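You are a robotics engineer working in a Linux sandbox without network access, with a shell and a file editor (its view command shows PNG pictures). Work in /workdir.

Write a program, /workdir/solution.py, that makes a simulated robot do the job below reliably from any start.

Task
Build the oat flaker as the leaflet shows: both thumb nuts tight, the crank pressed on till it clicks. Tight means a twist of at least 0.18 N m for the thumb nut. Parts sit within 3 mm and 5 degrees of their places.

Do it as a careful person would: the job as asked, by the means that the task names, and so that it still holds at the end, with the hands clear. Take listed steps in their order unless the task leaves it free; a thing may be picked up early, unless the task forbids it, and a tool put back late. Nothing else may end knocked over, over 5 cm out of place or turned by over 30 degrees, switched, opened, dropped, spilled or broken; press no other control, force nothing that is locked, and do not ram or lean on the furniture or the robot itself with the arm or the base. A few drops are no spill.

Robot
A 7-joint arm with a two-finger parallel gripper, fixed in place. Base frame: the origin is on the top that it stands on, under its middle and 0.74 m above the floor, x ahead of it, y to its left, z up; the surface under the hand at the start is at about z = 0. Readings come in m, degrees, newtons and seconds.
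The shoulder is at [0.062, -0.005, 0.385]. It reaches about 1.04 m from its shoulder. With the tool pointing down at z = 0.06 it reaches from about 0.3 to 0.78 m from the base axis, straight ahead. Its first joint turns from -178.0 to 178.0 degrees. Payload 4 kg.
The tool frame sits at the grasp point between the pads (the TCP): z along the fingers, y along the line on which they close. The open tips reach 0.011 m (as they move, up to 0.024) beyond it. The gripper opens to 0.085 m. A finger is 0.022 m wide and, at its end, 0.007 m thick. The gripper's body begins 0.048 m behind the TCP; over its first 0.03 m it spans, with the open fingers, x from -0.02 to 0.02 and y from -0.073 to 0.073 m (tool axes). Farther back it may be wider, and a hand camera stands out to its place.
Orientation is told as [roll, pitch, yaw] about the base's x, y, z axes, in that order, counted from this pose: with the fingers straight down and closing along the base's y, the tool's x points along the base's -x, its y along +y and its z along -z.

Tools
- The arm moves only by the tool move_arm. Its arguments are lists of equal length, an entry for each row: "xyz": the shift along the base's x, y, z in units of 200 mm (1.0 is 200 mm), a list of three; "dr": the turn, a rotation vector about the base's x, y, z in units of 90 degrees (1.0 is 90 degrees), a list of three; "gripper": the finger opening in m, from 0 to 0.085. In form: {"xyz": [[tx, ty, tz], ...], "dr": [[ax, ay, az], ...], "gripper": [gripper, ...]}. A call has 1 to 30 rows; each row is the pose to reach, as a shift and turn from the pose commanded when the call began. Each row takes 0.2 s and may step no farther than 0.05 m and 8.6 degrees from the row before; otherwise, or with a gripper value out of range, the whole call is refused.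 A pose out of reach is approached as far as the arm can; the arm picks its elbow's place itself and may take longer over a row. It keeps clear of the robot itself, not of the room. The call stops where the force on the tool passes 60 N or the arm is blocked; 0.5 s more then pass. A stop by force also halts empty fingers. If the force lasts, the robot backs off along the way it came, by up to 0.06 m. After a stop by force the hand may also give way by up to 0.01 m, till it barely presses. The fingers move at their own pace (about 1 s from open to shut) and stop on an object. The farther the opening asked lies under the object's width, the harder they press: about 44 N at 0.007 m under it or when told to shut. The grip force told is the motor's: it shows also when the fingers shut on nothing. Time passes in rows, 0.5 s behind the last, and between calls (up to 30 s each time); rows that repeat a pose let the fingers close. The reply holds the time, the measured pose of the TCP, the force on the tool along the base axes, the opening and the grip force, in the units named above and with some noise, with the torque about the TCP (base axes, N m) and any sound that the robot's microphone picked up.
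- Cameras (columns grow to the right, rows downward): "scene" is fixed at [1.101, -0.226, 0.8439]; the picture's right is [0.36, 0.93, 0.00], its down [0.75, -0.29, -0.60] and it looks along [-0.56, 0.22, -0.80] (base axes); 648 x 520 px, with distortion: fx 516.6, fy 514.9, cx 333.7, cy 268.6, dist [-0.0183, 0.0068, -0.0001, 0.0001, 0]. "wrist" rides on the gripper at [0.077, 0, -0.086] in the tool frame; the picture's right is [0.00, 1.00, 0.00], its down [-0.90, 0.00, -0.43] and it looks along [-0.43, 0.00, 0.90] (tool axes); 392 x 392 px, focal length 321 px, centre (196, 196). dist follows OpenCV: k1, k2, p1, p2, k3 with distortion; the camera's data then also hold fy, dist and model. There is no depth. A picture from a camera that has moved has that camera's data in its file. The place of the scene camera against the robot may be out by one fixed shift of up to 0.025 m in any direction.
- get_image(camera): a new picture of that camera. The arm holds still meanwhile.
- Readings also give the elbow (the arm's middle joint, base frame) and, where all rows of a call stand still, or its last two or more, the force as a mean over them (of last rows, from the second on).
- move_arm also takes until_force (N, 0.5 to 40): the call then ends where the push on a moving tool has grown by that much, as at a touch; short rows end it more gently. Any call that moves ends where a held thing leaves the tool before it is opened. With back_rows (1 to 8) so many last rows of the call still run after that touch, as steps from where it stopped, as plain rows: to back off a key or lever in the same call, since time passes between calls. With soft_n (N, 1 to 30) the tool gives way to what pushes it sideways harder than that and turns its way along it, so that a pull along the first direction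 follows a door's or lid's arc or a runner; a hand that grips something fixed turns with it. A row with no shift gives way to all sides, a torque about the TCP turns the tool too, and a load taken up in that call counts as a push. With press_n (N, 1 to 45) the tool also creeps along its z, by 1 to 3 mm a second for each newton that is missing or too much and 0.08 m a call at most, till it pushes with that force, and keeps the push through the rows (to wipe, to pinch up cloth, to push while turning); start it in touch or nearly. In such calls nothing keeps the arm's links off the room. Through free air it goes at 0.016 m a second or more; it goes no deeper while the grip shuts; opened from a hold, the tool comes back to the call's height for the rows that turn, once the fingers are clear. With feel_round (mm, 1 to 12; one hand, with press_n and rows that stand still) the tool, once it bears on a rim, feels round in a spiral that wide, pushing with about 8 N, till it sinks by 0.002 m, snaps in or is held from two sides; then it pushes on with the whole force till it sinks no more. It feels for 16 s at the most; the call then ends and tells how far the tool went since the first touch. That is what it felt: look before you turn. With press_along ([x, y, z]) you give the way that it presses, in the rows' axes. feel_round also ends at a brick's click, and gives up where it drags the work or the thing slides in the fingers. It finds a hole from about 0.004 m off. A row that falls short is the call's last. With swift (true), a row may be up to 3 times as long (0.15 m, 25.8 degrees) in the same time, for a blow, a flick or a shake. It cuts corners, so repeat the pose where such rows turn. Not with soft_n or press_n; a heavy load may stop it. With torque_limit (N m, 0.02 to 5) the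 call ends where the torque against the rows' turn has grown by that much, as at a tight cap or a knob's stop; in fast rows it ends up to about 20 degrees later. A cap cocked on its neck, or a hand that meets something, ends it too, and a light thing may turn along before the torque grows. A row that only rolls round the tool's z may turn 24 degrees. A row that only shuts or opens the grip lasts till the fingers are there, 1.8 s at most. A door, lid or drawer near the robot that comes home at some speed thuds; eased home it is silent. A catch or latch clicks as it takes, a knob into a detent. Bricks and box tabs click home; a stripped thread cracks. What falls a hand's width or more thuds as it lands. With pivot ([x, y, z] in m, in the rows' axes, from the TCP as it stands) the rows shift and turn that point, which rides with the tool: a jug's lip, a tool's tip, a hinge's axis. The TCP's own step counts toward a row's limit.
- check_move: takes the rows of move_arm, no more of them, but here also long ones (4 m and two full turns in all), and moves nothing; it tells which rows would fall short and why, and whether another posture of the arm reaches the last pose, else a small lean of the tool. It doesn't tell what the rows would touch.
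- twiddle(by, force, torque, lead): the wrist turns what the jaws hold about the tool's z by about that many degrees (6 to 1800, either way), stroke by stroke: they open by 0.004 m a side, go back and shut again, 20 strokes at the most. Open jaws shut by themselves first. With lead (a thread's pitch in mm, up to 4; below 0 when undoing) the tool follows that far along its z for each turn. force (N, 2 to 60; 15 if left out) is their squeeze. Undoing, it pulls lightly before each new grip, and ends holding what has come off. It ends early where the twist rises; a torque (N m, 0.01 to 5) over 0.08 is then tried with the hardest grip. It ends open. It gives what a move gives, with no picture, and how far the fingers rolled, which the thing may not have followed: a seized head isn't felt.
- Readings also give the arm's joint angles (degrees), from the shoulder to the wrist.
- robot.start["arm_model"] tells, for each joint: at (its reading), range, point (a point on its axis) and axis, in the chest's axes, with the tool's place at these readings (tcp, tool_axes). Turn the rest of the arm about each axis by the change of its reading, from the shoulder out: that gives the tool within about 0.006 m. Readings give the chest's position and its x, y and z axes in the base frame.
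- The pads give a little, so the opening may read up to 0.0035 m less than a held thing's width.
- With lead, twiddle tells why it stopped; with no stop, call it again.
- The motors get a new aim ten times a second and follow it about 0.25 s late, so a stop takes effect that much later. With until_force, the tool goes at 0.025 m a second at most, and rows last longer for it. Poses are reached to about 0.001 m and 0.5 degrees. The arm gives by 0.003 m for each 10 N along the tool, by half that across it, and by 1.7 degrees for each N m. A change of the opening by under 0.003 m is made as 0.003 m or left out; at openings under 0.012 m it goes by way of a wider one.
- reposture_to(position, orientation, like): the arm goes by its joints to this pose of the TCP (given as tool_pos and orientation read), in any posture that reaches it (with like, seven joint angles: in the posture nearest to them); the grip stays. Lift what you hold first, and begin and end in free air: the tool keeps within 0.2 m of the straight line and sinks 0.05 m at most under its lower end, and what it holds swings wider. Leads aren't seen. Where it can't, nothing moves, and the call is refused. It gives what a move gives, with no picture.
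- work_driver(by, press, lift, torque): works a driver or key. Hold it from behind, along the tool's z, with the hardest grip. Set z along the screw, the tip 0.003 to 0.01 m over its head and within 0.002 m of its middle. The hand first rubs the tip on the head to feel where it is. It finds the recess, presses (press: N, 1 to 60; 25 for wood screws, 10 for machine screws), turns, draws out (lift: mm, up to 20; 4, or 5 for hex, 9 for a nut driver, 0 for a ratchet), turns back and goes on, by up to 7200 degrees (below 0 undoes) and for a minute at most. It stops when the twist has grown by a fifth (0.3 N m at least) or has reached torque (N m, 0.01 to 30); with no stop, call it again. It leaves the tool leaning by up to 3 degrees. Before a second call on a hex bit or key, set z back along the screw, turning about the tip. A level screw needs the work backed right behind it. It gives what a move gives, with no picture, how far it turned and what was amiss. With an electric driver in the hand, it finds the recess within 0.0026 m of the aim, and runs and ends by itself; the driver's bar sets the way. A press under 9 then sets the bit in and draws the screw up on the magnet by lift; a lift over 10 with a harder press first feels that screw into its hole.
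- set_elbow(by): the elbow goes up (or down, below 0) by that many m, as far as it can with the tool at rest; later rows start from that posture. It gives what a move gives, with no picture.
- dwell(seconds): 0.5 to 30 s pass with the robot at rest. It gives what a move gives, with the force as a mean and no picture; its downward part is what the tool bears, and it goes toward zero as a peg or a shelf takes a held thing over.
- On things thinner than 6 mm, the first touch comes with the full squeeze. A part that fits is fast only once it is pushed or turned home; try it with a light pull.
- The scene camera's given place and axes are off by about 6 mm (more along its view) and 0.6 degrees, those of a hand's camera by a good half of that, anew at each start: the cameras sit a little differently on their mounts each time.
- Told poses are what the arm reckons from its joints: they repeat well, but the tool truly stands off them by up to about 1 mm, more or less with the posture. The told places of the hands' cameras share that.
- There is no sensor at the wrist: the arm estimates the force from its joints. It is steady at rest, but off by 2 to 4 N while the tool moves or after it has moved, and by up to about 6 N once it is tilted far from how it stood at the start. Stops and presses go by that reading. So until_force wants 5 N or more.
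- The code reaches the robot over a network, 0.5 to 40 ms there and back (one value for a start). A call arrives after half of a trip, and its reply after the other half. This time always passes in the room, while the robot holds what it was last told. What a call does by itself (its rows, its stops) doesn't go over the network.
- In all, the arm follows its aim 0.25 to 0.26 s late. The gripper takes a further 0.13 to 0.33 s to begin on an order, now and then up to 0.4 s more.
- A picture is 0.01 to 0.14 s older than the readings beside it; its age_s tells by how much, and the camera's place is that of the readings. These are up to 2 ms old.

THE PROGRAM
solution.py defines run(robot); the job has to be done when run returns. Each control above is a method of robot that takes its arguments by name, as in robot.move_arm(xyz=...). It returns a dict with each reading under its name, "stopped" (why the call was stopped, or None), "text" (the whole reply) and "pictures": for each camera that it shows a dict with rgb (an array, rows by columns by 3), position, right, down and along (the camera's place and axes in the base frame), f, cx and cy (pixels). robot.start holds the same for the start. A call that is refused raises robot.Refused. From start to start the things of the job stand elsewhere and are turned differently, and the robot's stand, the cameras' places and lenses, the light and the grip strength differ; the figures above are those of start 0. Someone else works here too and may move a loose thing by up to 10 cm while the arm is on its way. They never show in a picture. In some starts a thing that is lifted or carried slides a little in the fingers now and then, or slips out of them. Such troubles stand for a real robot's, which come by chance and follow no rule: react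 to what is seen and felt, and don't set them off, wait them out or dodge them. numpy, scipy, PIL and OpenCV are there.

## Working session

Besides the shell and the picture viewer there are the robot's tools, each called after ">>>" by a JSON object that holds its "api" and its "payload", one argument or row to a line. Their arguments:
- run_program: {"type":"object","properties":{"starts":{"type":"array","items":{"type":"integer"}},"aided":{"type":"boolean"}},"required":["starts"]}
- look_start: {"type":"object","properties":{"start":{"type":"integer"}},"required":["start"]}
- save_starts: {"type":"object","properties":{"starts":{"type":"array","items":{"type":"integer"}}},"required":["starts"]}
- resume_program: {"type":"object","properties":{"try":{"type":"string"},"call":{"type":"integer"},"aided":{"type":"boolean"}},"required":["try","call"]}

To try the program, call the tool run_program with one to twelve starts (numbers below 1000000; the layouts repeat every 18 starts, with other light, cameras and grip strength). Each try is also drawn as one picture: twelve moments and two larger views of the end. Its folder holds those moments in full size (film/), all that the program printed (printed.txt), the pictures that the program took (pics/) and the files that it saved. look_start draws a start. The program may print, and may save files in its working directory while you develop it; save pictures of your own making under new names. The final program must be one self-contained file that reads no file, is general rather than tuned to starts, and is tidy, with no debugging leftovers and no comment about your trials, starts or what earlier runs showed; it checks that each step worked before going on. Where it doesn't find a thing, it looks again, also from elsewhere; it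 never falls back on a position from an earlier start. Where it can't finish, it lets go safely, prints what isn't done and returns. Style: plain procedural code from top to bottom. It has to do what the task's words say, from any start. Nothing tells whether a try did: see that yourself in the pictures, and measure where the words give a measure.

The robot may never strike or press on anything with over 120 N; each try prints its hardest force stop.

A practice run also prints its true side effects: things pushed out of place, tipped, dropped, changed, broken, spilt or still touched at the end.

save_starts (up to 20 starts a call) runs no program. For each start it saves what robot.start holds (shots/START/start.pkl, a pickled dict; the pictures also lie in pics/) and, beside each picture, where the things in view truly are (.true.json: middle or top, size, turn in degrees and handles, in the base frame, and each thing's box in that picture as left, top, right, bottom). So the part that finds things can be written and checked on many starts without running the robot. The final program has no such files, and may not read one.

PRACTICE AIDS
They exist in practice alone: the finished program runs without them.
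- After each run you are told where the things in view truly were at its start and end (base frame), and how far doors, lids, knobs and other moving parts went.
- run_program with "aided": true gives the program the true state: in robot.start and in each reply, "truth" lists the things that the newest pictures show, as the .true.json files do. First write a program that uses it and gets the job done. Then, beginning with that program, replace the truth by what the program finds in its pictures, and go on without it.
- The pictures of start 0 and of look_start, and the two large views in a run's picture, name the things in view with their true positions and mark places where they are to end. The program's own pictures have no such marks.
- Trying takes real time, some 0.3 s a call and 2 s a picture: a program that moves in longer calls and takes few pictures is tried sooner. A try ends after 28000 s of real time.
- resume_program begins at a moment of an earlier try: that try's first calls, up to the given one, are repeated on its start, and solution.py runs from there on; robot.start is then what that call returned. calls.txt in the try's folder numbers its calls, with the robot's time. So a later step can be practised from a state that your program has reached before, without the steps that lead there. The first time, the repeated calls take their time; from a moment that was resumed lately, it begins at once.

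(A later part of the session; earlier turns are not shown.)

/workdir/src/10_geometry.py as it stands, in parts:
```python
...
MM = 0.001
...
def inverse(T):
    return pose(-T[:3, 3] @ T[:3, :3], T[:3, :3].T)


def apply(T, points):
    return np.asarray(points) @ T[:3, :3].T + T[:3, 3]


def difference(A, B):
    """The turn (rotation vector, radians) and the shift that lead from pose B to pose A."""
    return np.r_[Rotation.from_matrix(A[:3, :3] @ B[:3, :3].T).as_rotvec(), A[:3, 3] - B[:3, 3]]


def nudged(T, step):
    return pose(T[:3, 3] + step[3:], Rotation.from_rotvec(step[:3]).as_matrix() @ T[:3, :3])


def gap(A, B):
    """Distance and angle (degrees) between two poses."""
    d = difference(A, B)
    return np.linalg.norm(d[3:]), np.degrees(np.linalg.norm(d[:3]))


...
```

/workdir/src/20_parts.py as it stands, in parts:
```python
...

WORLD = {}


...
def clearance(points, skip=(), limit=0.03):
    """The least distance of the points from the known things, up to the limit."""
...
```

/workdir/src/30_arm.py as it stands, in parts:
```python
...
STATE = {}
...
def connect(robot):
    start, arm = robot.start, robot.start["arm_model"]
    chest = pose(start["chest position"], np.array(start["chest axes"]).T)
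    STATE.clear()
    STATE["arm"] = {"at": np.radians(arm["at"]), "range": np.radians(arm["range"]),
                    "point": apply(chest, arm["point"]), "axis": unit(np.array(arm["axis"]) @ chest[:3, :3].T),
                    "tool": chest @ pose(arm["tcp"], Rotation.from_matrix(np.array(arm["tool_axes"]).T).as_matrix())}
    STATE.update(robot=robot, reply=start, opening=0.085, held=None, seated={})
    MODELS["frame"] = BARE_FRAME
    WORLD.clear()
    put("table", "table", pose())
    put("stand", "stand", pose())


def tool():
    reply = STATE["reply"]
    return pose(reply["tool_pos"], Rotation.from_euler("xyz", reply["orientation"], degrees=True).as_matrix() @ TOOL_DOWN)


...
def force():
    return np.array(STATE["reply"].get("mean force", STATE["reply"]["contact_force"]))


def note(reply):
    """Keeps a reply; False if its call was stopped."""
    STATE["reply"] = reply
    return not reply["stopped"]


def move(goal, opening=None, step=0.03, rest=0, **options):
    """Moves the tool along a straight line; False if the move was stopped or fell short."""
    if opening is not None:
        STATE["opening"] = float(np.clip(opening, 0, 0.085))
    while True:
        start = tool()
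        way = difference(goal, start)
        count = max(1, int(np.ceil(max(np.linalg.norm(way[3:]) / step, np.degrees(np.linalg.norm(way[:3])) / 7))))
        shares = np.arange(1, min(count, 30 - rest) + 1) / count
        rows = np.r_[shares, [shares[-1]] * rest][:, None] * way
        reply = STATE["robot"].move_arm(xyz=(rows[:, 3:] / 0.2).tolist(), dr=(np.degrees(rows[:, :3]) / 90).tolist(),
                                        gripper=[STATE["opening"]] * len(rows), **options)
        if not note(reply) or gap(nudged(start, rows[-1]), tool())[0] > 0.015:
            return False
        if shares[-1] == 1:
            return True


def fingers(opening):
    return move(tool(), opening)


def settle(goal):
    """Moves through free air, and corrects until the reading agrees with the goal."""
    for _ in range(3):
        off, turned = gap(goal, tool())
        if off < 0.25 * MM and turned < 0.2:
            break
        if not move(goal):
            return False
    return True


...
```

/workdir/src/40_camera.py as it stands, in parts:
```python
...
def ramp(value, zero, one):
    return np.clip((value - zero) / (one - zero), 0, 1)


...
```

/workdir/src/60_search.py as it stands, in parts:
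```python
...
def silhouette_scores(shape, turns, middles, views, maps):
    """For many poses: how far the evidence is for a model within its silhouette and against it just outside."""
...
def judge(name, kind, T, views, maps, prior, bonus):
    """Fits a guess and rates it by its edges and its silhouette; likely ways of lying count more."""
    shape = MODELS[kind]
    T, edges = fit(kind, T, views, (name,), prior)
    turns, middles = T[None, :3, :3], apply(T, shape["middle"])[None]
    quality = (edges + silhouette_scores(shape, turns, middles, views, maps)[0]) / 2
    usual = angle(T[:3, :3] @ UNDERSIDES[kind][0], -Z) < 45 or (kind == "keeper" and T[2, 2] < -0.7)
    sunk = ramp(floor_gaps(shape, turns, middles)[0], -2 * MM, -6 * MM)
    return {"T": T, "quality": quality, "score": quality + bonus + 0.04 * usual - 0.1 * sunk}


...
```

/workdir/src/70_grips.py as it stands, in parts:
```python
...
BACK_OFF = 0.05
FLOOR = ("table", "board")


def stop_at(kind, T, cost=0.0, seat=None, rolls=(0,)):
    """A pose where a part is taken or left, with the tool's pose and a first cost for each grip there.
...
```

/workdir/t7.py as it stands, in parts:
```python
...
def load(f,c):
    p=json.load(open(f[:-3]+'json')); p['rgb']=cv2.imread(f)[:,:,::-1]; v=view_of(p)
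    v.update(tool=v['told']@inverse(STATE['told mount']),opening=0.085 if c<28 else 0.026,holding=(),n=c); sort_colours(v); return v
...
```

```bash
cd /workdir && cat src/80_watching.py src/85_handling.py src/90_main.py dev_log.py build.py dev.py
```

```text
# ---------------------------------------------------------------- keeping track of things

SURE = 0.55


def views_round(target, reach, slants, skip=(), size=0.02):
    """Pictures of a target from several sides."""
    views = []
    for slant in slants:
        view = look(target, reach, slant, views, skip, size)
        views += [view] if view else []
    return views


def survey(slant, aside=0.03):
    """Pictures all along the board."""
    stops = [(u, aside * (-1) ** k, BOARD_TOP) for k, u in enumerate(np.linspace(-0.42, 0.42, 7))]
    views = []
    for stop in sorted(apply(WORLD["board"]["T"], stops), key=np.linalg.norm):
        view = look(stop, 0.45, slant, views[-1:])
        views += [view] if view else []
    return views


def take_stock():
    """Finds the board, the leaflet and the parts, and how the camera sits; False without the frame."""
    pictures = STATE["robot"].start["pictures"]
    STATE["told mount"] = STATE["mount"] = inverse(tool()) @ camera_pose(pictures["wrist"])
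    put("board", "board", board_in_scene(view_of(pictures["scene"])))
    put("unknown", "unknown", WORLD["board"]["T"])
    move(shifted(tool(), Z * max(0, 0.34 - tool()[2, 3])))
    views = survey(16)
    del WORLD["unknown"]
    find_board(views)
    find_leaflet(views)
    large = ["frame", "hopper", "bridge", "lid"]
    for name in large:
        find(name, views)
    if "frame" not in WORLD and find("frame", survey(28, 0.08)) < 0.45:
        return False
    close = views_round(middle_of("frame"), 0.24, (10, 45, 45, 45), ("frame",))
    calibrate(views + close, [name for name in ["board"] + large if name in WORLD])
    for name in KINDS:
        find(name, views + close if name == "frame" else views)
    calibrate(views + close, [name for name in ["board", *KINDS] if name in WORLD])
    for name, kind in (("bridge", "rest"), ("idle roller", "cradle"), ("drive roller", "cradle")):
        if name in WORLD:
            along = unit(WORLD[name]["T"][:3, 0] * (1, 1, 0))
            put(f"{name}'s {kind}", kind, pose((*middle_of(name)[:2], BOARD_TOP), np.c_[along, np.cross(Z, along), Z]))
    return True


def audit(views):
    """Forgets the loose parts that the views should show but don't."""
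    for name in [name for name in KINDS if name in WORLD and name != "frame"]:
        points = apply(WORLD[name]["T"], shape_of(name)["patches"][0])
        showing = [view for view in views
                   if (in_picture(view, pixels(view, points)) & ~covered(view, points, (name,))).mean() > 0.7]
        if showing and colouring(KINDS[name], WORLD[name]["T"], showing, (name,)) < 0.15:
            del WORLD[name]


def locate(name):
    """Makes sure from close by where a part lies, and searches for it if it isn't where it was."""
    last = None
    for attempt in range(5):
        if name in WORLD:
            last = middle_of(name)
            views = views_round(last, 0.15 + 1.1 * shape_of(name)["radius"], (20, 40), (name,))
            found = recognise(name, last, views, anywhere=last[2] > 0.06 or attempt > 1)
            if found["quality"] > SURE - 0.03 * attempt:
                put(name, KINDS[name], found["T"])
                return True
            del WORLD[name]
        if attempt == 0 and last is not None:
            views = views_round(last * (1, 1, 0), 0.38, (15, 30, 30))
        else:
            views = survey(12 + 6 * attempt, 0.1 * (-1) ** attempt)
        audit(views)
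        for lost in [name] + [other for other in KINDS if other != name]:
            if lost not in WORLD and lost not in STATE["seated"] and lost != (STATE["held"] or {}).get("name"):
                find(lost, views)
    return False


def spin_lock(kind, T):
    """The weight that keeps a round part from turning about its axis in a fit."""
    turns = (0.1, 1e3, 1e3) if "roller" in kind else (1e3, 1e3, 0.1 if kind in ROUND else 1e3)
    return trust(turns, 1e3, T[:3, :3])


def see_grip(view):
    """Measures how the held part sits between the fingers; gives how well it was seen."""
    held = STATE["held"]
    shape, best = MODELS[held["kind"]], (None, -1)
    pads = pose(held["centre"])
    slips = [pose()] + [pose(np.array((x, 0, z)) * MM) @ pads @ turn(Y, pitch) @ inverse(pads)
                        for x, z, pitch in ((0, 0, 9), (0, 0, -9), (0, 5, 0), (5, 0, 0), (-5, 0, 0), (0, -4, 0),
                                            (0, 0, 20), (0, 0, -20), (0, 0, 35), (0, 0, -35))]
    for slip in slips:
        guess = view["tool"] @ slip @ held["grip"]
        prior = trust((1, 6, 1), (3, 0.5, 3), view["tool"][:3, :3]) + spin_lock(held["kind"], guess)
        best = max(best, fit(held["kind"], guess, [view], (id(shape),), prior, (4, 3, 2, 2, 1.5, 1.5, 1, 1)),
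                   key=lambda found: found[1])
        if best[1] > 0.75:
            break
    if best[1] > 0.4:
        held["grip"] = inverse(view["tool"]) @ best[0]
        view["holding"] = ((shape, best[0]),)
    return best[1]


def see_frame(views):
    """Measures the frame's pose anew; False if it isn't near where it was."""
    T, quality = fit("frame", WORLD["frame"]["T"], views, ("frame",), trust((0.2, 0.2, 2), (3, 3, 2)))
    if quality > 0.45:
        put("frame", "frame", T)
    return quality > 0.45


# ---------------------------------------------------------------- taking and leaving parts

def feel(goal, step=2 * MM, limit=8):
    """Moves gently, and stops at a touch; gives the distance that was left."""
    move(goal, step=step, until_force=limit)
    return gap(goal, tool())[0]


def holding():
    """Whether the fingers still stand at the held part's width."""
    return -4.5 * MM < width() - STATE["held"]["width"] < 3 * MM


def take(name, plan):
    """Picks a part up; False if it isn't in the hand afterwards."""
    kind, goal, opening = KINDS[name], plan["take"]["tool"], plan["take"]["opening"]
    back = pose(-BACK_OFF * Z)
    if not travel(goal @ back, opening):
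        return False
    before = WORLD[name]["T"]
    T, quality = fit(kind, before, [snap()], (name,), trust((0.3, 0.3, 2), (2, 2, 0.3)) + spin_lock(kind, before))
    if quality < 0.35 or gap(T, before)[0] > 5 * MM:
        return False
    goal = T @ inverse(before) @ goal
    settle(goal @ back)
    if feel(goal @ pose(-0.02 * Z), 5 * MM, 10) < 3 * MM and feel(goal, 2.5 * MM, 10) < 1.5 * MM:
        fingers(0)
        STATE["held"] = {"name": name, "kind": kind, **plan["hold"]}
        if holding():
            del WORLD[name]
            if move(shifted(tool(), 0.04 * Z), step=0.008) and holding() and see_grip(snap()) > 0.4:
                return True
            put(name, kind, T)
            if holding():
                feel(goal)
        STATE["held"] = None
        fingers(opening)
    move(goal @ back)
    return False


def let_go(opening):
    """Opens the fingers and backs away along them."""
    held, STATE["held"] = STATE["held"], None
    put(held["name"], held["kind"], tool() @ held["grip"])
    fingers(opening)
    move(tool() @ pose(-BACK_OFF * Z), step=0.012)


def set_down(stop):
    """Leaves the held part on the board; False if the hand couldn't get there."""
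    held = STATE["held"]
    if not travel(shifted(stop["part"] @ inverse(held["grip"]), 0.04 * Z)) or not holding():
        return False
    see_grip(snap())
    goal = stop["part"] @ inverse(held["grip"])
    settle(shifted(goal, 0.012 * Z))
    feel(shifted(goal, -0.3 * MM * Z), MM, 6)
    let_go(stop["opening"])
    return True


def put_aside():
    """Frees the hand: sets down what it still holds, wherever there is room."""
    held = STATE["held"]
    if holding():
        for spot in free_spots(held["name"]):
            stop = best_stop(held["name"], resting_stops(held["name"], spot), held["index"])
            if stop and set_down(stop):
                return
        feel(shifted(tool(), Z * (BOARD_TOP - apply(tool() @ held["grip"], MODELS[held["kind"]]["corners"])[:, 2].min())), 4 * MM)
    let_go(min(0.085, held["width"] + 0.012))


def work_in(goal, along):
    """Slides the held part home, and feels round for the way wherever it catches."""
    for _ in range(5):
        ahead = (goal[:3, 3] - tool()[:3, 3]) @ along
        if ahead < 1.5 * MM or feel(shifted(tool(), ahead * along)) < 1.5 * MM:
            return True
        if not holding():
            return False
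        move(tool(), rest=2, press_n=9, feel_round=3, press_along=along.tolist())
    return False


def bring_to_seat(stop):
    """Carries the held part along its seat's path, looking at part and frame on the way."""
    held, seat = STATE["held"], stop["seat"]
    release = inverse(WORLD["frame"]["T"]) @ stop["part"]

    def aim(shift):
        return WORLD["frame"]["T"] @ pose(shift) @ release @ inverse(held["grip"])

    if not travel(aim(seat["shifts"][0])):
        return False
    for count, shift in enumerate(seat["shifts"]):
        if count and feel(aim(shift), 5 * MM) > 2 * MM or not holding():
            return False
        if count < 2:
            view = snap()
            if see_grip(view) < 0.4 or not see_frame([view]):
                return False
            settle(aim(shift))
    return work_in(aim(ORIGIN), -unit(seat["path"][-1]))


def check_seat(name, home):
    """Looks whether a part that was let go sits in its seat, and if so counts it to the frame."""
    kind = KINDS[name]
    put(name, kind, WORLD["frame"]["T"] @ home)
    views = views_round(middle_of(name), 0.21, (30, 45), (name,))
    if not views or not see_frame(views):
        return False
    expected = WORLD["frame"]["T"] @ home
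    T, quality = fit(kind, expected, views, (name,), trust(3, 3) + spin_lock(kind, expected))
    put(name, kind, T)
    off, turned = gap(T, expected)
    if quality < 0.45 or off > 2.5 * MM or turned > 4:
        return False
    join(name, home, inverse(WORLD["frame"]["T"]) @ T)
    return True


# ---------------------------------------------------------------- the job

ORDER = ["scoop", "bearing 1", "bearing 2", "idle roller", "drive roller", "keeper 1", "keeper 2", "bridge",
         "nut 1", "nut 2", "hopper", "lid", "crank"]


def install(name):
    """Gets one part from wherever it lies into its seat."""
    for _ in range(12):
        if not locate(name):
            return False
        plan = plan_for(name)
        if plan is None:
            return False
        if not take(name, plan):
            continue
        stop = plan["leave"]
        if stop["seat"] is None:
            if not set_down(stop):
                put_aside()
            continue
        home = stop["seat"]["home"] @ inverse(stop["seat"]["T"]) @ stop["part"]
        if not bring_to_seat(stop):
            move(shifted(tool(), 0.06 * Z))
            put_aside()
            locate("frame")
            continue
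        let_go(stop["opening"])
        if check_seat(name, home):
            return True
    return False


def run(robot):
    connect(robot)
    if not take_stock():
        print("Nothing is done: the frame was not found.")
        return
    for count, name in enumerate(ORDER):
        if not install(name):
            print("Not fitted:", ", ".join(ORDER[count:]))
            break
    move(shifted(tool(), 0.05 * Z))


import pickle, time, base64, zlib
_LOG = open('log.txt', 'w', buffering=1); _N = [0]; _D = [0]
STOP_AFTER = None
RESUME = None
def log(*a): print(f"{STATE.get('reply', {}).get('time_s', 0):.0f}s #{_N[0]}", *a, file=_LOG)
def f1(v): return '[' + ' '.join(f'{x:.1f}' for x in np.ravel(v)) + ']'
def d6(A, B, axes=np.eye(3)):
    d = difference(A, B); return f"turn{f1(np.degrees(d[:3] @ axes))} shift{f1(1e3 * d[3:] @ axes)}"
class Spy:
    def __init__(s, r): s.r = r; s.start = r.start; s.Refused = r.Refused
    def __getattr__(s, n):
        def call(**k):
            _N[0] += 1; before = tool() if 'reply' in STATE else None
            try: out = getattr(s.r, n)(**k)
            except s.r.Refused as e: _N[0] -= 1; log('REFUSED', n, str(e)[:200]); raise
            if n not in ('move_arm', 'get_image', 'reposture_to'): log('  ', n, k, out['text'].replace('\n', ' | ')[:700])
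            elif out.get('stopped') or 'sound' in out['text'] or 'short' in out['text'] or 'press_n' in k:
                log('  ', n, 'stopped:', str(out.get('stopped'))[:62], 'F', out.get('contact_force'), 'w', out.get('width'),
                    {a: b for a, b in out.items() if a not in ('stopped', 'text', 'time_s', 'tool_pos', 'orientation', 'contact_force', 'wrist_torque', 'width', 'gripper_force', 'joint angles', 'elbow', 'chest position', 'chest axes', 'pictures', 'truth')})
            if 'press_n' in k: log('     moved (tool axes)', f1(1e3 * (np.array(out['tool_pos']) - before[:3, 3]) @ before[:3, :3]), out['text'].replace('\n', ' | ')[:330])
            if n == 'get_image': STATE['last picture'] = out['pictures'][k['camera']]
            if 'truth' in out: STATE['truth'] = out['truth']
            return out
        return call
def _save(view, tag, extra=()):
    K = 2
    im = cv2.resize(np.clip(view['rgb'], 0, 255).astype(np.uint8), None, fx=K, fy=K, interpolation=cv2.INTER_CUBIC)
    items = [(n, MODELS[t['kind']], t['T'], (255, 0, 255)) for n, t in WORLD.items() if n in KINDS] + [('h', s, T, (0, 255, 0)) for s, T in view['holding']]
    for name, sh, T, col in items:
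        idx, c = outline(sh, T, view, (name, id(sh)) if name == 'h' else (name,))
        for u in (pixels(view, apply(T, sh['point'][idx])) + 0.5) * K - 0.5: cv2.circle(im, tuple(int(round(x)) for x in u), 1, col, -1)
    _D[0] += 1; cv2.imwrite(f'd{_N[0]:04d}_{_D[0] % 10}_{tag}.jpg', im[:, :, ::-1], [1, 85])
def _wrap(name, after):
    inner = globals()[name]
    def outer(*a, **k):
        ctx = {'grip': STATE.get('held') and STATE['held']['grip'], 'frame': WORLD.get('frame', {}).get('T'), 't': time.process_time(), 'W': {n: t['T'] for n, t in WORLD.items()}}
        out = inner(*a, **k); after(out, ctx, *a, **k); return out
    globals()[name] = outer
_wrap('see_grip', lambda q, c, v: (log(f"   grip q={q:.2f}", d6(STATE['held']['grip'], c['grip'])), _save(v, 'grip')))
_wrap('see_frame', lambda ok, c, vs: (log('   frame', ok, d6(WORLD['frame']['T'], c['frame'], c['frame'][:3, :3])), _save(vs[-1], 'frame')))
_wrap('recognise', lambda r, c, n, *a, **k: STATE.get('stocked') and log(f"   recognise {n} q={r['quality']:.2f}", (f1(1e3 * apply(r['T'], MODELS[KINDS[n]]['middle'])), f"up {f1(r['T'][2, :3] * 10)}") if r['T'] is not None else ''))
_wrap('locate', lambda ok, c, n: log('  locate', n, ok, d6(WORLD[n]['T'], c['W'][n]) if n in WORLD and n in c['W'] else ''))
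_wrap('plan_for', lambda p, c, n: log('  plan', n, p and f"cost {p['cost']:.1f} x{p['transfers']} w{p['hold']['width'] * 1e3:.0f} G{f1(1e3 * inverse(p['hold']['grip'])[:3, 3])} dir{f1(10 * p['hold']['grip'][2, :3])} tilts {angle(p['take']['tool'][:3, 2], -Z):.0f},{angle(p['leave']['tool'][:3, 2], -Z):.0f} open {p['take']['opening'] * 1e3:.0f}", f"{time.process_time() - c['t']:.0f}s"))
_wrap('take', lambda ok, c, n, p: log('  take', n, ok, 'w', width(), 'F', STATE['reply']['gripper_force']))
_wrap('travel', lambda ok, c, *a, **k: ok or log('   travel failed'))
_wrap('feel', lambda left, c, *a, **k: log(f"   feel left {left * 1e3:.1f} F", f1(force())))
for _n in ('set_down', 'put_aside', 'bring_to_seat', 'let_go'): _wrap(_n, lambda ok, c, *a, _n=_n, **k: log('  ' + _n, ok))
def _seat(ok, c, n, home):
    T = STATE['seated'][n]['T'] if ok else inverse(WORLD['frame']['T']) @ WORLD[n]['T'] if n in WORLD and 'frame' in WORLD else home
    log('  check_seat', n, ok, d6(T, home))
_wrap('check_seat', _seat)
def _stock(ok, c):
    STATE['stocked'] = True
    log('stock', ok, 'mount', d6(STATE['mount'], STATE['told mount']), 'missing', [n for n in KINDS if n not in WORLD])
_wrap('take_stock', _stock)
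_snap = snap
def snap():
    v = _snap()
    with open('snaps.pkl', 'ab') as f:
        pickle.dump({'n': _N[0], 'pic': STATE['last picture'], 'tool': v['tool'], 'opening': v['opening'], 'held': STATE['held'] and dict(STATE['held']), 'mount': STATE['mount'],
                     'told mount': STATE['told mount'], 'world': {n: dict(t) for n, t in WORLD.items()}, 'seated': dict(STATE['seated'])}, f)
    return v
_install, _run, _take_stock, _connect = install, run, take_stock, connect
def _checkpoint(tag):
    keep = {k: v for k, v in STATE.items() if k not in ('robot', 'reply', 'truth', 'last picture')}
    pickle.dump((keep, dict(WORLD), {k: v for k, v in STATE['reply'].items() if k != 'pictures'}), open(f"ck_{_N[0]:04d}_{tag.replace(' ', '')}.pkl", 'wb'))
def install(name):
    if name in STATE['seated']: return True
    _checkpoint(name); log('INSTALL', name)
    ok = _install(name); log('INSTALLED' if ok else 'FAILED', name)
    if name == STOP_AFTER: _checkpoint('end'); return False
    return ok
def _restore(robot):
    n, (keep, world, reply) = pickle.loads(zlib.decompress(base64.b64decode(RESUME)))
    _N[0] = n; STATE.clear(); STATE.update(keep, robot=robot, reply=reply); WORLD.clear(); WORLD.update(world)
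    for name, part in list(STATE['seated'].items()): join(name, part['home'], part['T'])
def run(robot):
    global take_stock, connect
    if RESUME: connect, take_stock = _restore, lambda: True
    _run(Spy(robot))
"""python build.py [--stop NAME] [--resume runs/X/ck_..pkl] [--extra file] [--final]"""
import sys,glob,pickle,zlib,base64,re,os
a=sys.argv[1:]; opt=lambda k: a[a.index(k)+1] if k in a else None
s=''.join(open(f).read() for f in sorted(glob.glob('/workdir/src/*.py')))
if '--final' not in a:
    d=open('/workdir/dev_log.py').read()
    if opt('--stop'): d=d.replace('STOP_AFTER = None','STOP_AFTER = %r'%opt('--stop'))
    if opt('--resume'):
        f=glob.glob(opt('--resume'))[0]; n=int(re.search(r'ck_(\d+)',f).group(1))
        d=d.replace('RESUME = None','RESUME = %r'%base64.b64encode(zlib.compress(pickle.dumps((n,pickle.load(open(f,'rb')))))))
        print('resume',os.path.basename(os.path.dirname(f)),'call',n)
    s+=d
    if opt('--extra'): s+='\n\n'+open(opt('--extra')).read()
compile(s,'solution.py','exec'); open('/workdir/solution.py','w').write(s)
import os,glob,pickle,json,time
os.environ['OMP_NUM_THREADS']='1'; os.environ['OPENBLAS_NUM_THREADS']='1'
for _f in sorted(glob.glob('/workdir/src/*.py')): exec(compile(open(_f).read(),_f,'exec'))
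class FakeRobot:
    def __init__(s,start): s.start=start
def truth_of(i):
    t={}
    for j in (i%18,i%18+18):
        for c in ('scene','wrist'):
            for k,x in enumerate(json.load(open(f'/workdir/shots/{j}/pics/000_{c}.true.json'))['things']):
                if not any(y['name']==x['name'] and np.abs(np.array(y['centre'])-x['centre']).max()<0.004 for y in t.values()): t[len(t)]=x
    if i%18==8: t[99]=dict(name='flaker board',centre=[0.468,0.1,0.011],yaw=44,tilt=0)
    return list(t.values())
def data_of(i):
    f={0:'009_start18',12:'009_start30'}.get(i, f'010_start{i}' if i<9 else f'011_start{i}')
    d=pickle.load(open(f'/workdir/runs/{f}/data.pkl','rb'))
    for v in d['survey']+d['frame']+[v for _,vs in d['close'] for v in vs]:
        if v: v['rgb']=v['rgb'].astype(np.float32); v['tone']=16*np.sqrt(v['rgb']+10); v['holding']=()
    connect(FakeRobot(d['start'])); STATE['mount']=STATE['told mount']=d['mount']
    put('board','board',d['board'])
    for v in d['survey']+d['frame']+[v for _,vs in d['close'] for v in vs]: sort_colours(v)
    return d
def tile(ims,n,path):
    ims=[np.clip(i,0,255).astype(np.uint8) for i in ims]
    while len(ims)%n: ims.append(ims[0]*0)
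    cv2.imwrite(path,np.vstack([np.hstack(ims[i:i+n]) for i in range(0,len(ims),n)])[:,:,::-1])

KIND={'flaker frame':'frame','flake scoop':'scoop','bearing bar':'bearing','keeper bar':'keeper','drive roller':'drive roller','idle roller':'idle roller','bridge plate':'bridge','hopper':'hopper','hopper lid':'lid','thumb nut':'nut','crank handle':'crank','flaker board':'board','flaker leaflet':'leaflet'}
def truth_pose(t):
    k=KIND[t['name']]; R=spin(Z,t['yaw'])
    if k=='crank': R=R@spin(Z,-90)@spin(X,90)
    if 'roller' in k: R=R@spin(Z,90)
    if k=='board': return pose((*t['centre'][:2],0),R)
    return pose(np.array(t['centre'])-R@MODELS[k]['middle'],R)
def draw(view,things=None,K=1,skipself=True):
    im=cv2.resize(np.clip(view['rgb'],0,255).astype(np.uint8),None,fx=K,fy=K,interpolation=cv2.INTER_CUBIC)
    for name,th in (things or WORLD).items():
        if th['kind'] in ('table','stand','rest','cradle'): continue
        sh=MODELS[th['kind']]; idx,c=outline(sh,th['T'],view,(name,id(sh)))
        for u in (pixels(view,apply(th['T'],sh['point'][idx]))+0.5)*K-0.5: cv2.circle(im,tuple(int(round(x)) for x in u),0 if K<2 else 1,(255,0,255),-1)
    return im

def classes(v):
    C=np.array([(255,120,0),(255,255,0),(0,200,0),(255,0,0),(200,200,200),(0,80,80),(200,0,200),(20,40,110)],float)
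    return np.einsum('chw,ck->hwk',v['colours'].reshape(8,392,392),C).clip(0,255)
```

View /workdir/start0/pics/000_scene.png

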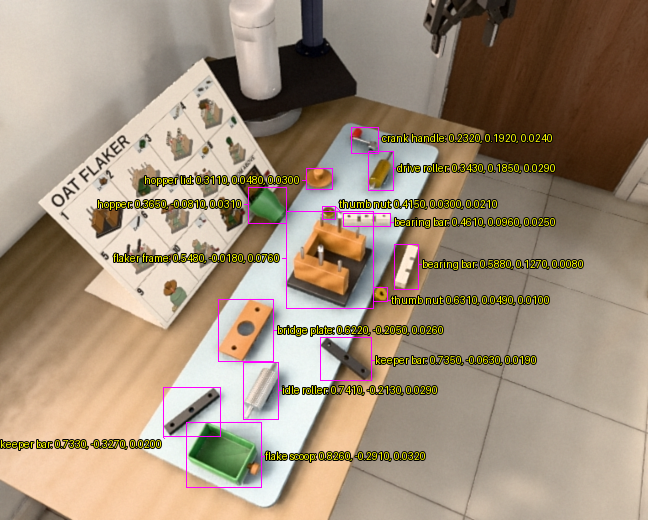

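```bash
cd /workdir && ls runs pics tmp | head -150; cat runs/014_start15/log.txt | cut -c1-220 | tail -90
```

```text
pics:

runs:
002_start15
003_start15
004_start15
005_start15
006_start7
008_start0
008_start3
008_start5
008_start7
009_start18
009_start30
010_start1
010_start2
010_start3
010_start4
010_start5
010_start6
010_start7
010_start8
011_start10
011_start11
011_start13
011_start14
011_start15
011_start16
011_start17
011_start9
012_start15
013_start15
014_start15
015_start15
016_start15

tmp:
50_fit.bak
a.png
b.png
ck_0057_b.pkl
col.pkl
gt.pkl
m0.png
m1.png
m13.pkl
m2.png
meas.pkl
o1
o2
w0.pkl
w1.pkl
w10.pkl
w11.pkl
w12.pkl
w13.pkl
w14.pkl
w15.pkl
w16.pkl
w17.pkl
w2.pkl
w3.pkl
w4.pkl
w5.pkl
w6.pkl
w7.pkl
w8.pkl
w9.pkl
119s #57 INSTALL bearing 1
126s #63    recognise bearing 1 q=1.01 ('[558.7 -363.4 24.8]', 'up [0.1 0.0 10.0]')
126s #63   locate bearing 1 True turn[0.0 0.0 0.1] shift[-0.4 0.6 0.0]
126s #63   plan bearing 1 cost 4.9 x1 w16 G[0.0 18.0 27.7] dir[0.0 0.0 -10.0] tilts 0,0 open 30 5s
140s #70    feel left 1.6 F [-1.0 0.0 1.4]
142s #71    feel left 1.0 F [-1.8 -0.2 0.7]
144s #74    grip q=0.93 turn[0.0 -0.8 -0.2] shift[-0.2 0.0 -0.5]
144s #74   take bearing 1 True w 0.016 F 42.7
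150s #78    grip q=0.94 turn[0.1 0.5 0.1] shift[0.6 -0.0 -0.4]
150s #78    frame True turn[-0.1 -0.0 0.1] shift[0.0 -0.7 -0.1]
154s #82    feel left 0.6 F [-1.5 0.5 1.4]
154s #83    grip q=0.95 turn[0.0 -0.0 0.0] shift[0.1 -0.0 -0.1]
154s #83    frame True turn[-0.2 -0.0 0.0] shift[-0.1 -0.1 0.1]
156s #87    move_arm stopped: stopped in row 12: the force on the tool changed by as much as F [-2.0, 0.0, 2.6] w 0.016 {"joints allow a turn about the tool's z of": [190.0, -270.0], 'stopped in row 12': "the force on th
159s #87    feel left 42.6 F [-2.0 0.0 2.6]
159s #88    move_arm stopped: stopped in row 3: it sank and bears again, or is held from two F [-0.6, -1.3, 1.7] w 0.016 {'mean force': [-1.96, 0.47, 6.39], "joints allow a turn about the tool's z of": [190.0, -270.0], '
159s #88      moved (tool axes) [0.3 -0.6 41.0] time_s: 165.3 | tool_pos: [0.3582, -0.3437, 0.1137] | orientation: [-0.7, 0.4, 89.5] | contact_force: [-0.6, -1.3, 1.7] | mean force: [-1.96, 0.47, 6.39] | wrist_torque: [0
166s #89    feel left 1.6 F [-1.6 -0.7 7.7]
166s #90    move_arm stopped: None F [-10.2, 1.9, 9.4] w 0.016 {'mean force': [-2.49, 0.69, 8.53], "joints allow a turn about the tool's z of": [190.0, -270.0], 'the tool went since the first touch': [0.0003, 0.0002, -0.
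166s #90      moved (tool axes) [-0.1 -0.4 0.4] time_s: 182.8 | tool_pos: [0.3587, -0.3439, 0.1133] | orientation: [-0.1, 2.5, 90.1] | contact_force: [-10.2, 1.9, 9.4] | mean force: [-2.49, 0.69, 8.53] | wrist_torque: [-
183s #90   bring_to_seat True
186s #92   let_go None
190s #96    frame True turn[-0.1 0.1 -0.3] shift[0.2 -0.5 -0.6]
190s #96   check_seat bearing 1 True turn[0.1 1.1 0.5] shift[-0.4 -0.4 0.7]
190s #96 INSTALLED bearing 1
190s #96 INSTALL bearing 2
195s #100    recognise bearing 2 q=0.89 ('[460.4 -183.8 24.6]', 'up [0.0 -0.0 10.0]')
195s #100   locate bearing 2 True turn[0.2 -0.7 -0.0] shift[-0.1 -1.1 0.3]
195s #100   plan bearing 2 cost 5.0 x1 w16 G[0.0 18.0 27.7] dir[0.0 0.0 -10.0] tilts 0,0 open 30 3s
208s #107    feel left 0.9 F [-1.9 0.1 1.4]
210s #108    feel left 0.8 F [-0.7 0.0 2.9]
214s #111    grip q=0.94 turn[-0.0 -0.2 0.1] shift[1.5 -0.1 -0.8]
214s #111   take bearing 2 True w 0.016 F 43.0
219s #115    grip q=0.95 turn[0.1 0.3 -0.1] shift[0.5 -0.0 -0.4]
219s #115    frame True turn[0.0 -0.0 -0.1] shift[-0.7 0.1 0.3]
223s #119    feel left 1.2 F [-1.3 0.1 2.0]
223s #120    grip q=0.94 turn[0.1 0.0 -0.1] shift[0.0 0.0 -0.0]
223s #120    frame True turn[0.0 0.0 0.0] shift[0.0 0.2 -0.0]
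225s #124    move_arm stopped: stopped in row 12: the force on the tool changed by as much as F [-1.5, -0.8, 3.9] w 0.016 {"joints allow a turn about the tool's z of": [170.0, -270.0], 'stopped in row 12': "the force on 
228s #124    feel left 42.5 F [-1.5 -0.8 3.9]
228s #125    move_arm stopped: stopped in row 3: it sank and bears again, or is held from two F [-1.1, 1.1, 4.3] w 0.016 {'mean force': [-1.5, -0.98, 8.39], "joints allow a turn about the tool's z of": [170.0, -270.0], '
228s #125      moved (tool axes) [1.5 0.7 40.9] time_s: 236.5 | tool_pos: [0.4414, -0.3433, 0.1132] | orientation: [-0.6, 0.0, 89.0] | contact_force: [-1.1, 1.1, 4.3] | mean force: [-1.5, -0.98, 8.39] | wrist_torque: [0.
237s #126    feel left 1.5 F [-1.0 1.1 4.9]
237s #127    move_arm stopped: None F [-4.6, -3.6, 7.8] w 0.016 {'mean force': [-2.35, 0.88, 8.85], "joints allow a turn about the tool's z of": [170.0, -280.0], 'the tool went since the first touch': [-0.0001, 0.0022, -
237s #127      moved (tool axes) [-2.2 -0.2 0.4] time_s: 254.1 | tool_pos: [0.4417, -0.3411, 0.1128] | orientation: [-0.3, 2.9, 88.2] | contact_force: [-4.6, -3.6, 7.8] | mean force: [-2.35, 0.88, 8.85] | wrist_torque: [
254s #127   bring_to_seat True
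258s #129   let_go None
263s #133    frame True turn[-0.1 0.0 -0.1] shift[-0.9 -0.1 -0.7]
263s #133   check_seat bearing 2 True turn[0.0 0.6 -1.0] shift[1.0 1.1 0.5]
263s #133 INSTALLED bearing 2
263s #133 INSTALL idle roller
273s #139    recognise idle roller q=0.83 ('[125.4 -323.1 28.5]', 'up [-0.0 0.2 10.0]')
273s #139   locate idle roller True turn[0.0 -0.0 0.2] shift[1.4 -0.3 0.0]
273s #139   plan idle roller cost 3.8 x1 w30 G[0.0 0.0 16.9] dir[0.0 0.0 -10.0] tilts 1,5 open 44 1s
284s #144    feel left 0.5 F [-0.9 -1.0 1.3]
286s #145    feel left 1.2 F [-0.7 -0.3 1.1]
289s #148    grip q=0.80 turn[-0.0 0.3 0.0] shift[1.5 -0.0 -1.1]
289s #148   take idle roller True w 0.0296 F 42.9
295s #152    grip q=0.79 turn[0.0 1.0 -0.0] shift[0.9 -0.0 -1.6]
295s #152    frame True turn[0.2 -0.4 -0.1] shift[1.4 1.0 0.6]
300s #156    feel left 1.4 F [-0.6 -0.2 -0.9]
300s #157    grip q=0.84 turn[-0.0 -0.4 -0.1] shift[-0.1 0.0 -0.1]
300s #157    frame True turn[0.1 -0.3 -0.0] shift[0.2 0.1 0.3]
302s #161    move_arm stopped: stopped in row 4: the force on the tool changed by as much as  F [-0.7, -0.1, -1.0] w 0.0296 {"joints allow a turn about the tool's z of": [270.0, -190.0], 'stopped in row 4': "the force on
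304s #161    feel left 21.0 F [-0.7 -0.1 -1.0]
304s #162    move_arm stopped: stopped in row 3: it sank and bears again, or is held from two F [-1.4, -0.1, 0.2] w 0.0296 {'mean force': [-0.86, -0.92, 4.73], "joints allow a turn about the tool's z of": [270.0, -190.0]
304s #162      moved (tool axes) [3.6 -2.1 19.5] time_s: 309.8 | tool_pos: [0.4012, -0.3072, 0.1173] | orientation: [5.0, 0.4, -179.9] | contact_force: [-1.4, -0.1, 0.2] | mean force: [-0.86, -0.92, 4.73] | wrist_torque:
310s #162   bring_to_seat True
312s #164   let_go None
316s #168    frame True turn[0.0 0.5 -0.1] shift[-0.0 -0.2 -0.2]
316s #168   check_seat idle roller False turn[0.0 0.3 0.6] shift[2.4 1.7 0.8]
322s #172    recognise idle roller q=0.51 ('[402.3 -307.6 102.5]', 'up [0.0 0.8 10.0]')
331s #178    recognise idle roller q=0.74 ('[394.5 -103.4 15.0]', 'up [0.0 -0.0 10.0]')
331s #178    recognise idle roller q=0.36 ('[175.9 -205.4 29.0]', 'up [-0.0 0.0 10.0]')
331s #178    recognise idle roller q=0.52 ('[223.8 -117.4 37.8]', 'up [-6.5 1.1 7.5]')
331s #178    recognise idle roller q=0.00 
331s #178    recognise idle roller q=0.60 ('[537.6 -503.4 15.0]', 'up [0.0 0.0 10.0]')
331s #178    recognise idle roller q=0.00 
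338s #182    recognise idle roller q=0.64 ('[392.2 -101.1 14.5]', 'up [0.0 0.0 10.0]')
338s #182   locate idle roller True turn[4.7 0.0 -0.1] shift[-10.8 206.2 -87.9]
338s #182   plan idle roller None 4s
338s #182 FAILED idle roller
```

```bash
cd /workdir && for d in runs/011_*; do echo $d $(ls -l --time-style=full-iso $d | awk 'NR>1{print $7}' | sort | sed -n '1p;$p' | cut -c1-8 | tr '\n' ' '); done; sed -n 84,95p runs/014_start15/calls.txt | cut -c1-260; cat e4.py | head -60
```

```text
runs/011_start10 00:00:00 15:43:33
runs/011_start11 00:00:00 15:43:50
runs/011_start13 00:00:00 15:43:47
runs/011_start14 00:00:00 15:43:37
runs/011_start15 00:00:00 15:43:41
runs/011_start16 00:00:00 15:43:49
runs/011_start17 00:00:00 15:43:36
runs/011_start9 00:00:00 15:43:45
84 154.8 s move_arm
85 155.5 s move_arm
86 156.2 s move_arm
87 159.1 s move_arm
88 165.3 s move_arm
89 166.1 s move_arm
90 182.8 s move_arm
91 184.3 s move_arm
92 185.8 s move_arm
93 187.3 s move_arm
94 187.3 s get_image
95 190.1 s move_arm


def run(robot):
    connect(robot)
    out = open('log.txt', 'w')
    travel(pose((0.43, -0.3, 0.17), TOOL_DOWN))
    total = np.zeros(3); base = tool()
    def pic():
        p = robot.get_image(camera='wrist')['pictures']['wrist']; return np.float32(p['rgb'].mean(2))[10:230], np.array(p['position'])
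    im0, p0 = pic()
    def step(d):
        nonlocal total
        r = robot.move_arm(xyz=[(np.array(d) / 200).tolist()] * 2, dr=[[0, 0, 0]] * 2, gripper=[0.085] * 2); note(r); total = total + d
        im, p = pic(); W = np.eye(2, 3, dtype=np.float32)
        cv2.findTransformECC(im0, im, W, cv2.MOTION_TRANSLATION, (3, 100, 1e-6))
        print('cmd', total.round(1), 'told', (difference(tool(), base)[3:] * 1e3).round(1), 'cam', ((p - p0) * 1e3).round(1), 'px', W[::-1, 2].round(2), r['joint angles'], file=out)
    for ax in (X, Y):
        for i in range(7): step(0.3 * ax)
```

```bash
cd /workdir && python - <<'EOF'
import re
def sub(f, a, b, n=1):
    s=open(f).read(); assert s.count(a)>=1, (f,a); open(f,'w').write(s.replace(a,b) if n==0 else s.replace(a,b,n))
f='src/30_arm.py'
sub(f,'''    STATE.update(robot=robot, reply=start, opening=0.085, held=None, seated={})
''','''    STATE.update(robot=robot, opening=0.085, held=None, seated={}, lost={})
    note(start)
''')
sub(f,'''def note(reply):
    """Keeps a reply; False if its call was stopped."""
    STATE["reply"] = reply
    return not reply["stopped"]
''','''def note(reply, told=None):
    """Keeps a reply, and the pose from which the next rows count; False if the call was stopped."""
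    STATE["reply"] = reply
    followed = told is not None and not reply.get("stopped")
    if followed:
        off, turned = gap(told, tool())
        followed = off < 1.2 * MM + 0.3 * MM * max(0, np.linalg.norm(force()) - 3) and turned < 1
    STATE["aim"] = told if followed else tool()
    return not reply.get("stopped")
''')
sub(f,'''        start = tool()
        way = difference(goal, start)
        count = max''','''        start = STATE["aim"]
        way = difference(goal, start)
        count = max''')
sub(f,'''        if not note(reply) or gap(nudged(start, rows[-1]), tool())[0] > 0.015:
''','''        end = nudged(start, rows[-1])
        if not note(reply, None if "press_n" in options else end) or gap(end, tool())[0] > 0.015:
''')
sub(f,'''    return move(tool(), opening)
''','''    return move(STATE["aim"], opening)
''')
sub(f,'''    """Moves through free air, and corrects until the reading agrees with the goal."""
    for _ in range(3):
        off, turned = gap(goal, tool())
        if off < 0.25 * MM and turned < 0.2:
            break
        if not move(goal):
            return False
    return True
''','''    """Moves through free air, and corrects once if the reading stays off the goal."""
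    if not move(goal):
        return False
    off, turned = gap(goal, tool())
    if off < 0.6 * MM and turned < 0.35:
        return True
    STATE["aim"] = tool()
    return move(goal)
''')
f='src/60_search.py'
sub(f,'''    quality = (edges + silhouette_scores(shape, turns, middles, views, maps)[0]) / 2
''','''    quality = max(edges - 0.2, (edges + silhouette_scores(shape, turns, middles, views, maps)[0]) / 2)
    quality -= 0.4 * ramp(clearance(apply(T, shape["skin"]), FLOOR + PROPS + (name,), MM), -4 * MM, -9 * MM)
''')
sub('src/70_grips.py','''FLOOR = ("table", "board")
''','')
sub('src/20_parts.py','''WORLD = {}
''','''FLOOR = ("table", "board")
PROPS = ("bridge's rest", "idle roller's cradle", "drive roller's cradle")
WORLD = {}
''')
EOF
grep -n "def clearance" -A22 src/20_parts.py | head -5; cat both.sh t1.py
```

```text
113:def clearance(points, skip=(), limit=0.03):
114-    """The least distance of the points from the known things, up to the limit."""
115-    points = points.reshape(-1, 3)
116-    low, high = points.min(0) - limit, points.max(0) + limit
117-    least = limit
(timeout 570 python $1 'range(0,18,2)' > tmp/o1 2>&1 & timeout 570 python $1 'range(1,18,2)' > tmp/o2 2>&1; wait); cat tmp/o1 tmp/o2
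exec(open('dev.py').read())
import sys
PARTS=list(KINDS.items())
def verdict(name,kind,tr,q):
    t=min([t for t in tr if KIND[t['name']]==kind],key=lambda t:np.linalg.norm(middle_of(name)-t['centre']))
    e=np.linalg.norm(middle_of(name)-t['centre'])*1e3; tilt=angle(WORLD[name]['T'][:3,2],Z)
    if kind=='keeper': tilt=min(tilt,180-tilt)
    bad=e>4 or (abs(tilt-t['tilt'])>7 and 'roller' not in kind and kind!='crank')
    if kind in('frame','scoop','drive roller'): bad|=angle(WORLD[name]['T'][:3,0],truth_pose(t)[:3,0])>8
    return f" {name[:3]}{q:.2f}"+(f"(**{e:.0f}mm {tilt:.0f}/{t['tilt']}**)" if bad else '')
for i in eval(sys.argv[1]):
    d=data_of(i); t0=time.time(); views=d['survey']
    tr=truth_of(i)
    find_board(views); find_leaflet(views)
    for n in ('frame','hopper','bridge','lid'): find(n,views)
    calibrate(views+d['frame'],[n for n in ('board','frame','hopper','bridge','lid') if n in WORLD]); t1=time.time()-t0
    m1=STATE['mount']
    msg=''
    for n in ('board','leaflet'):
        t=[t for t in tr if KIND[t['name']]==n]
        if t: msg+=f" {n} {np.linalg.norm(middle_of(n)[:2]-t[0]['centre'][:2])*1e3:.0f}mm"
    msg+='\n   '
    for name,kind in PARTS:
        q=find(name,views+d['frame'] if name=='frame' else views)
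        msg+=verdict(name,kind,tr,q) if name in WORLD else f' **{name} MISSING {q:.2f}**'
    calibrate(views+d['frame'],['board']+[n for n,_ in PARTS if n in WORLD])
    msg+='\n    close:'
    for t,vs in d['close']:
        kind=KIND[t['name']]; c=[n for n,k in PARTS if k==kind and n in WORLD]
        if not c: continue
        name=min(c,key=lambda n:np.linalg.norm(middle_of(n)-t['centre']))
        r=recognise(name,np.array(t['centre'])+0.003,vs,0.005); T,q=r['T'],r['quality']
        if T is not None: put(name,kind,T)
        msg+=verdict(name,kind,tr,q)
    print(i,f'{t1:.0f}s {time.time()-t0:.0f}s',np.round(difference(inverse(m1)@STATE['mount'],pose())*[57.3,57.3,57.3,1e3,1e3,1e3],1),msg,flush=True)
    pickle.dump((STATE['mount'],dict(WORLD)),open(f'tmp/w{i}.pkl','wb'))
```

```bash
cd /workdir && python - <<'EOF'
def sub(f, a, b, n=1):
    s=open(f).read(); assert s.count(a)>=1, (f,a); open(f,'w').write(s.replace(a,b,n))
sub('src/60_search.py','''    quality -= 0.4 * ramp(clearance(apply(T, shape["skin"]), FLOOR + PROPS + (name,), MM), -4 * MM, -9 * MM)
''','''    movable = [other for other in WORLD if other == name or other not in ("leaflet", "stand", "frame")]
    quality -= 0.4 * ramp(clearance(apply(T, shape["skin"]), movable, MM), -5 * MM, -10 * MM)
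''')
sub('src/20_parts.py','''PROPS = ("bridge's rest", "idle roller's cradle", "drive roller's cradle")
''','')
exec(open('dev.py').read())
f=sorted(glob.glob('runs/014_start15/ck_*'))[-1]; keep,w,r=pickle.load(open(f,'rb'))
print(f, apply(inverse(w['leaflet']['T']),np.array([[394.5,-103.4,15.0],[537.6,-503.4,15.0]])*MM)*1e3, apply(inverse(w['board']['T']),np.array([[394.5,-103.4,15.0],[537.6,-503.4,15.0]])*MM)*1e3)
EOF
ls runs/014_start15/pics | tail -12
```

```text
runs/014_start15/ck_0133_idleroller.pkl [[  -5.62714591   13.03006955   15.0001801 ]
 [ 136.80825657 -387.2070678    15.00014247]] [[  -7.61555369  196.01183668   15.00643984]
 [ 135.32709263 -204.04442131   14.98905237]]
202_wrist.json
202_wrist.png
204_wrist.json
204_wrist.png
206_wrist.json
206_wrist.png
208_wrist.json
208_wrist.png
211_wrist.json
211_wrist.png
213_wrist.json
213_wrist.png
```

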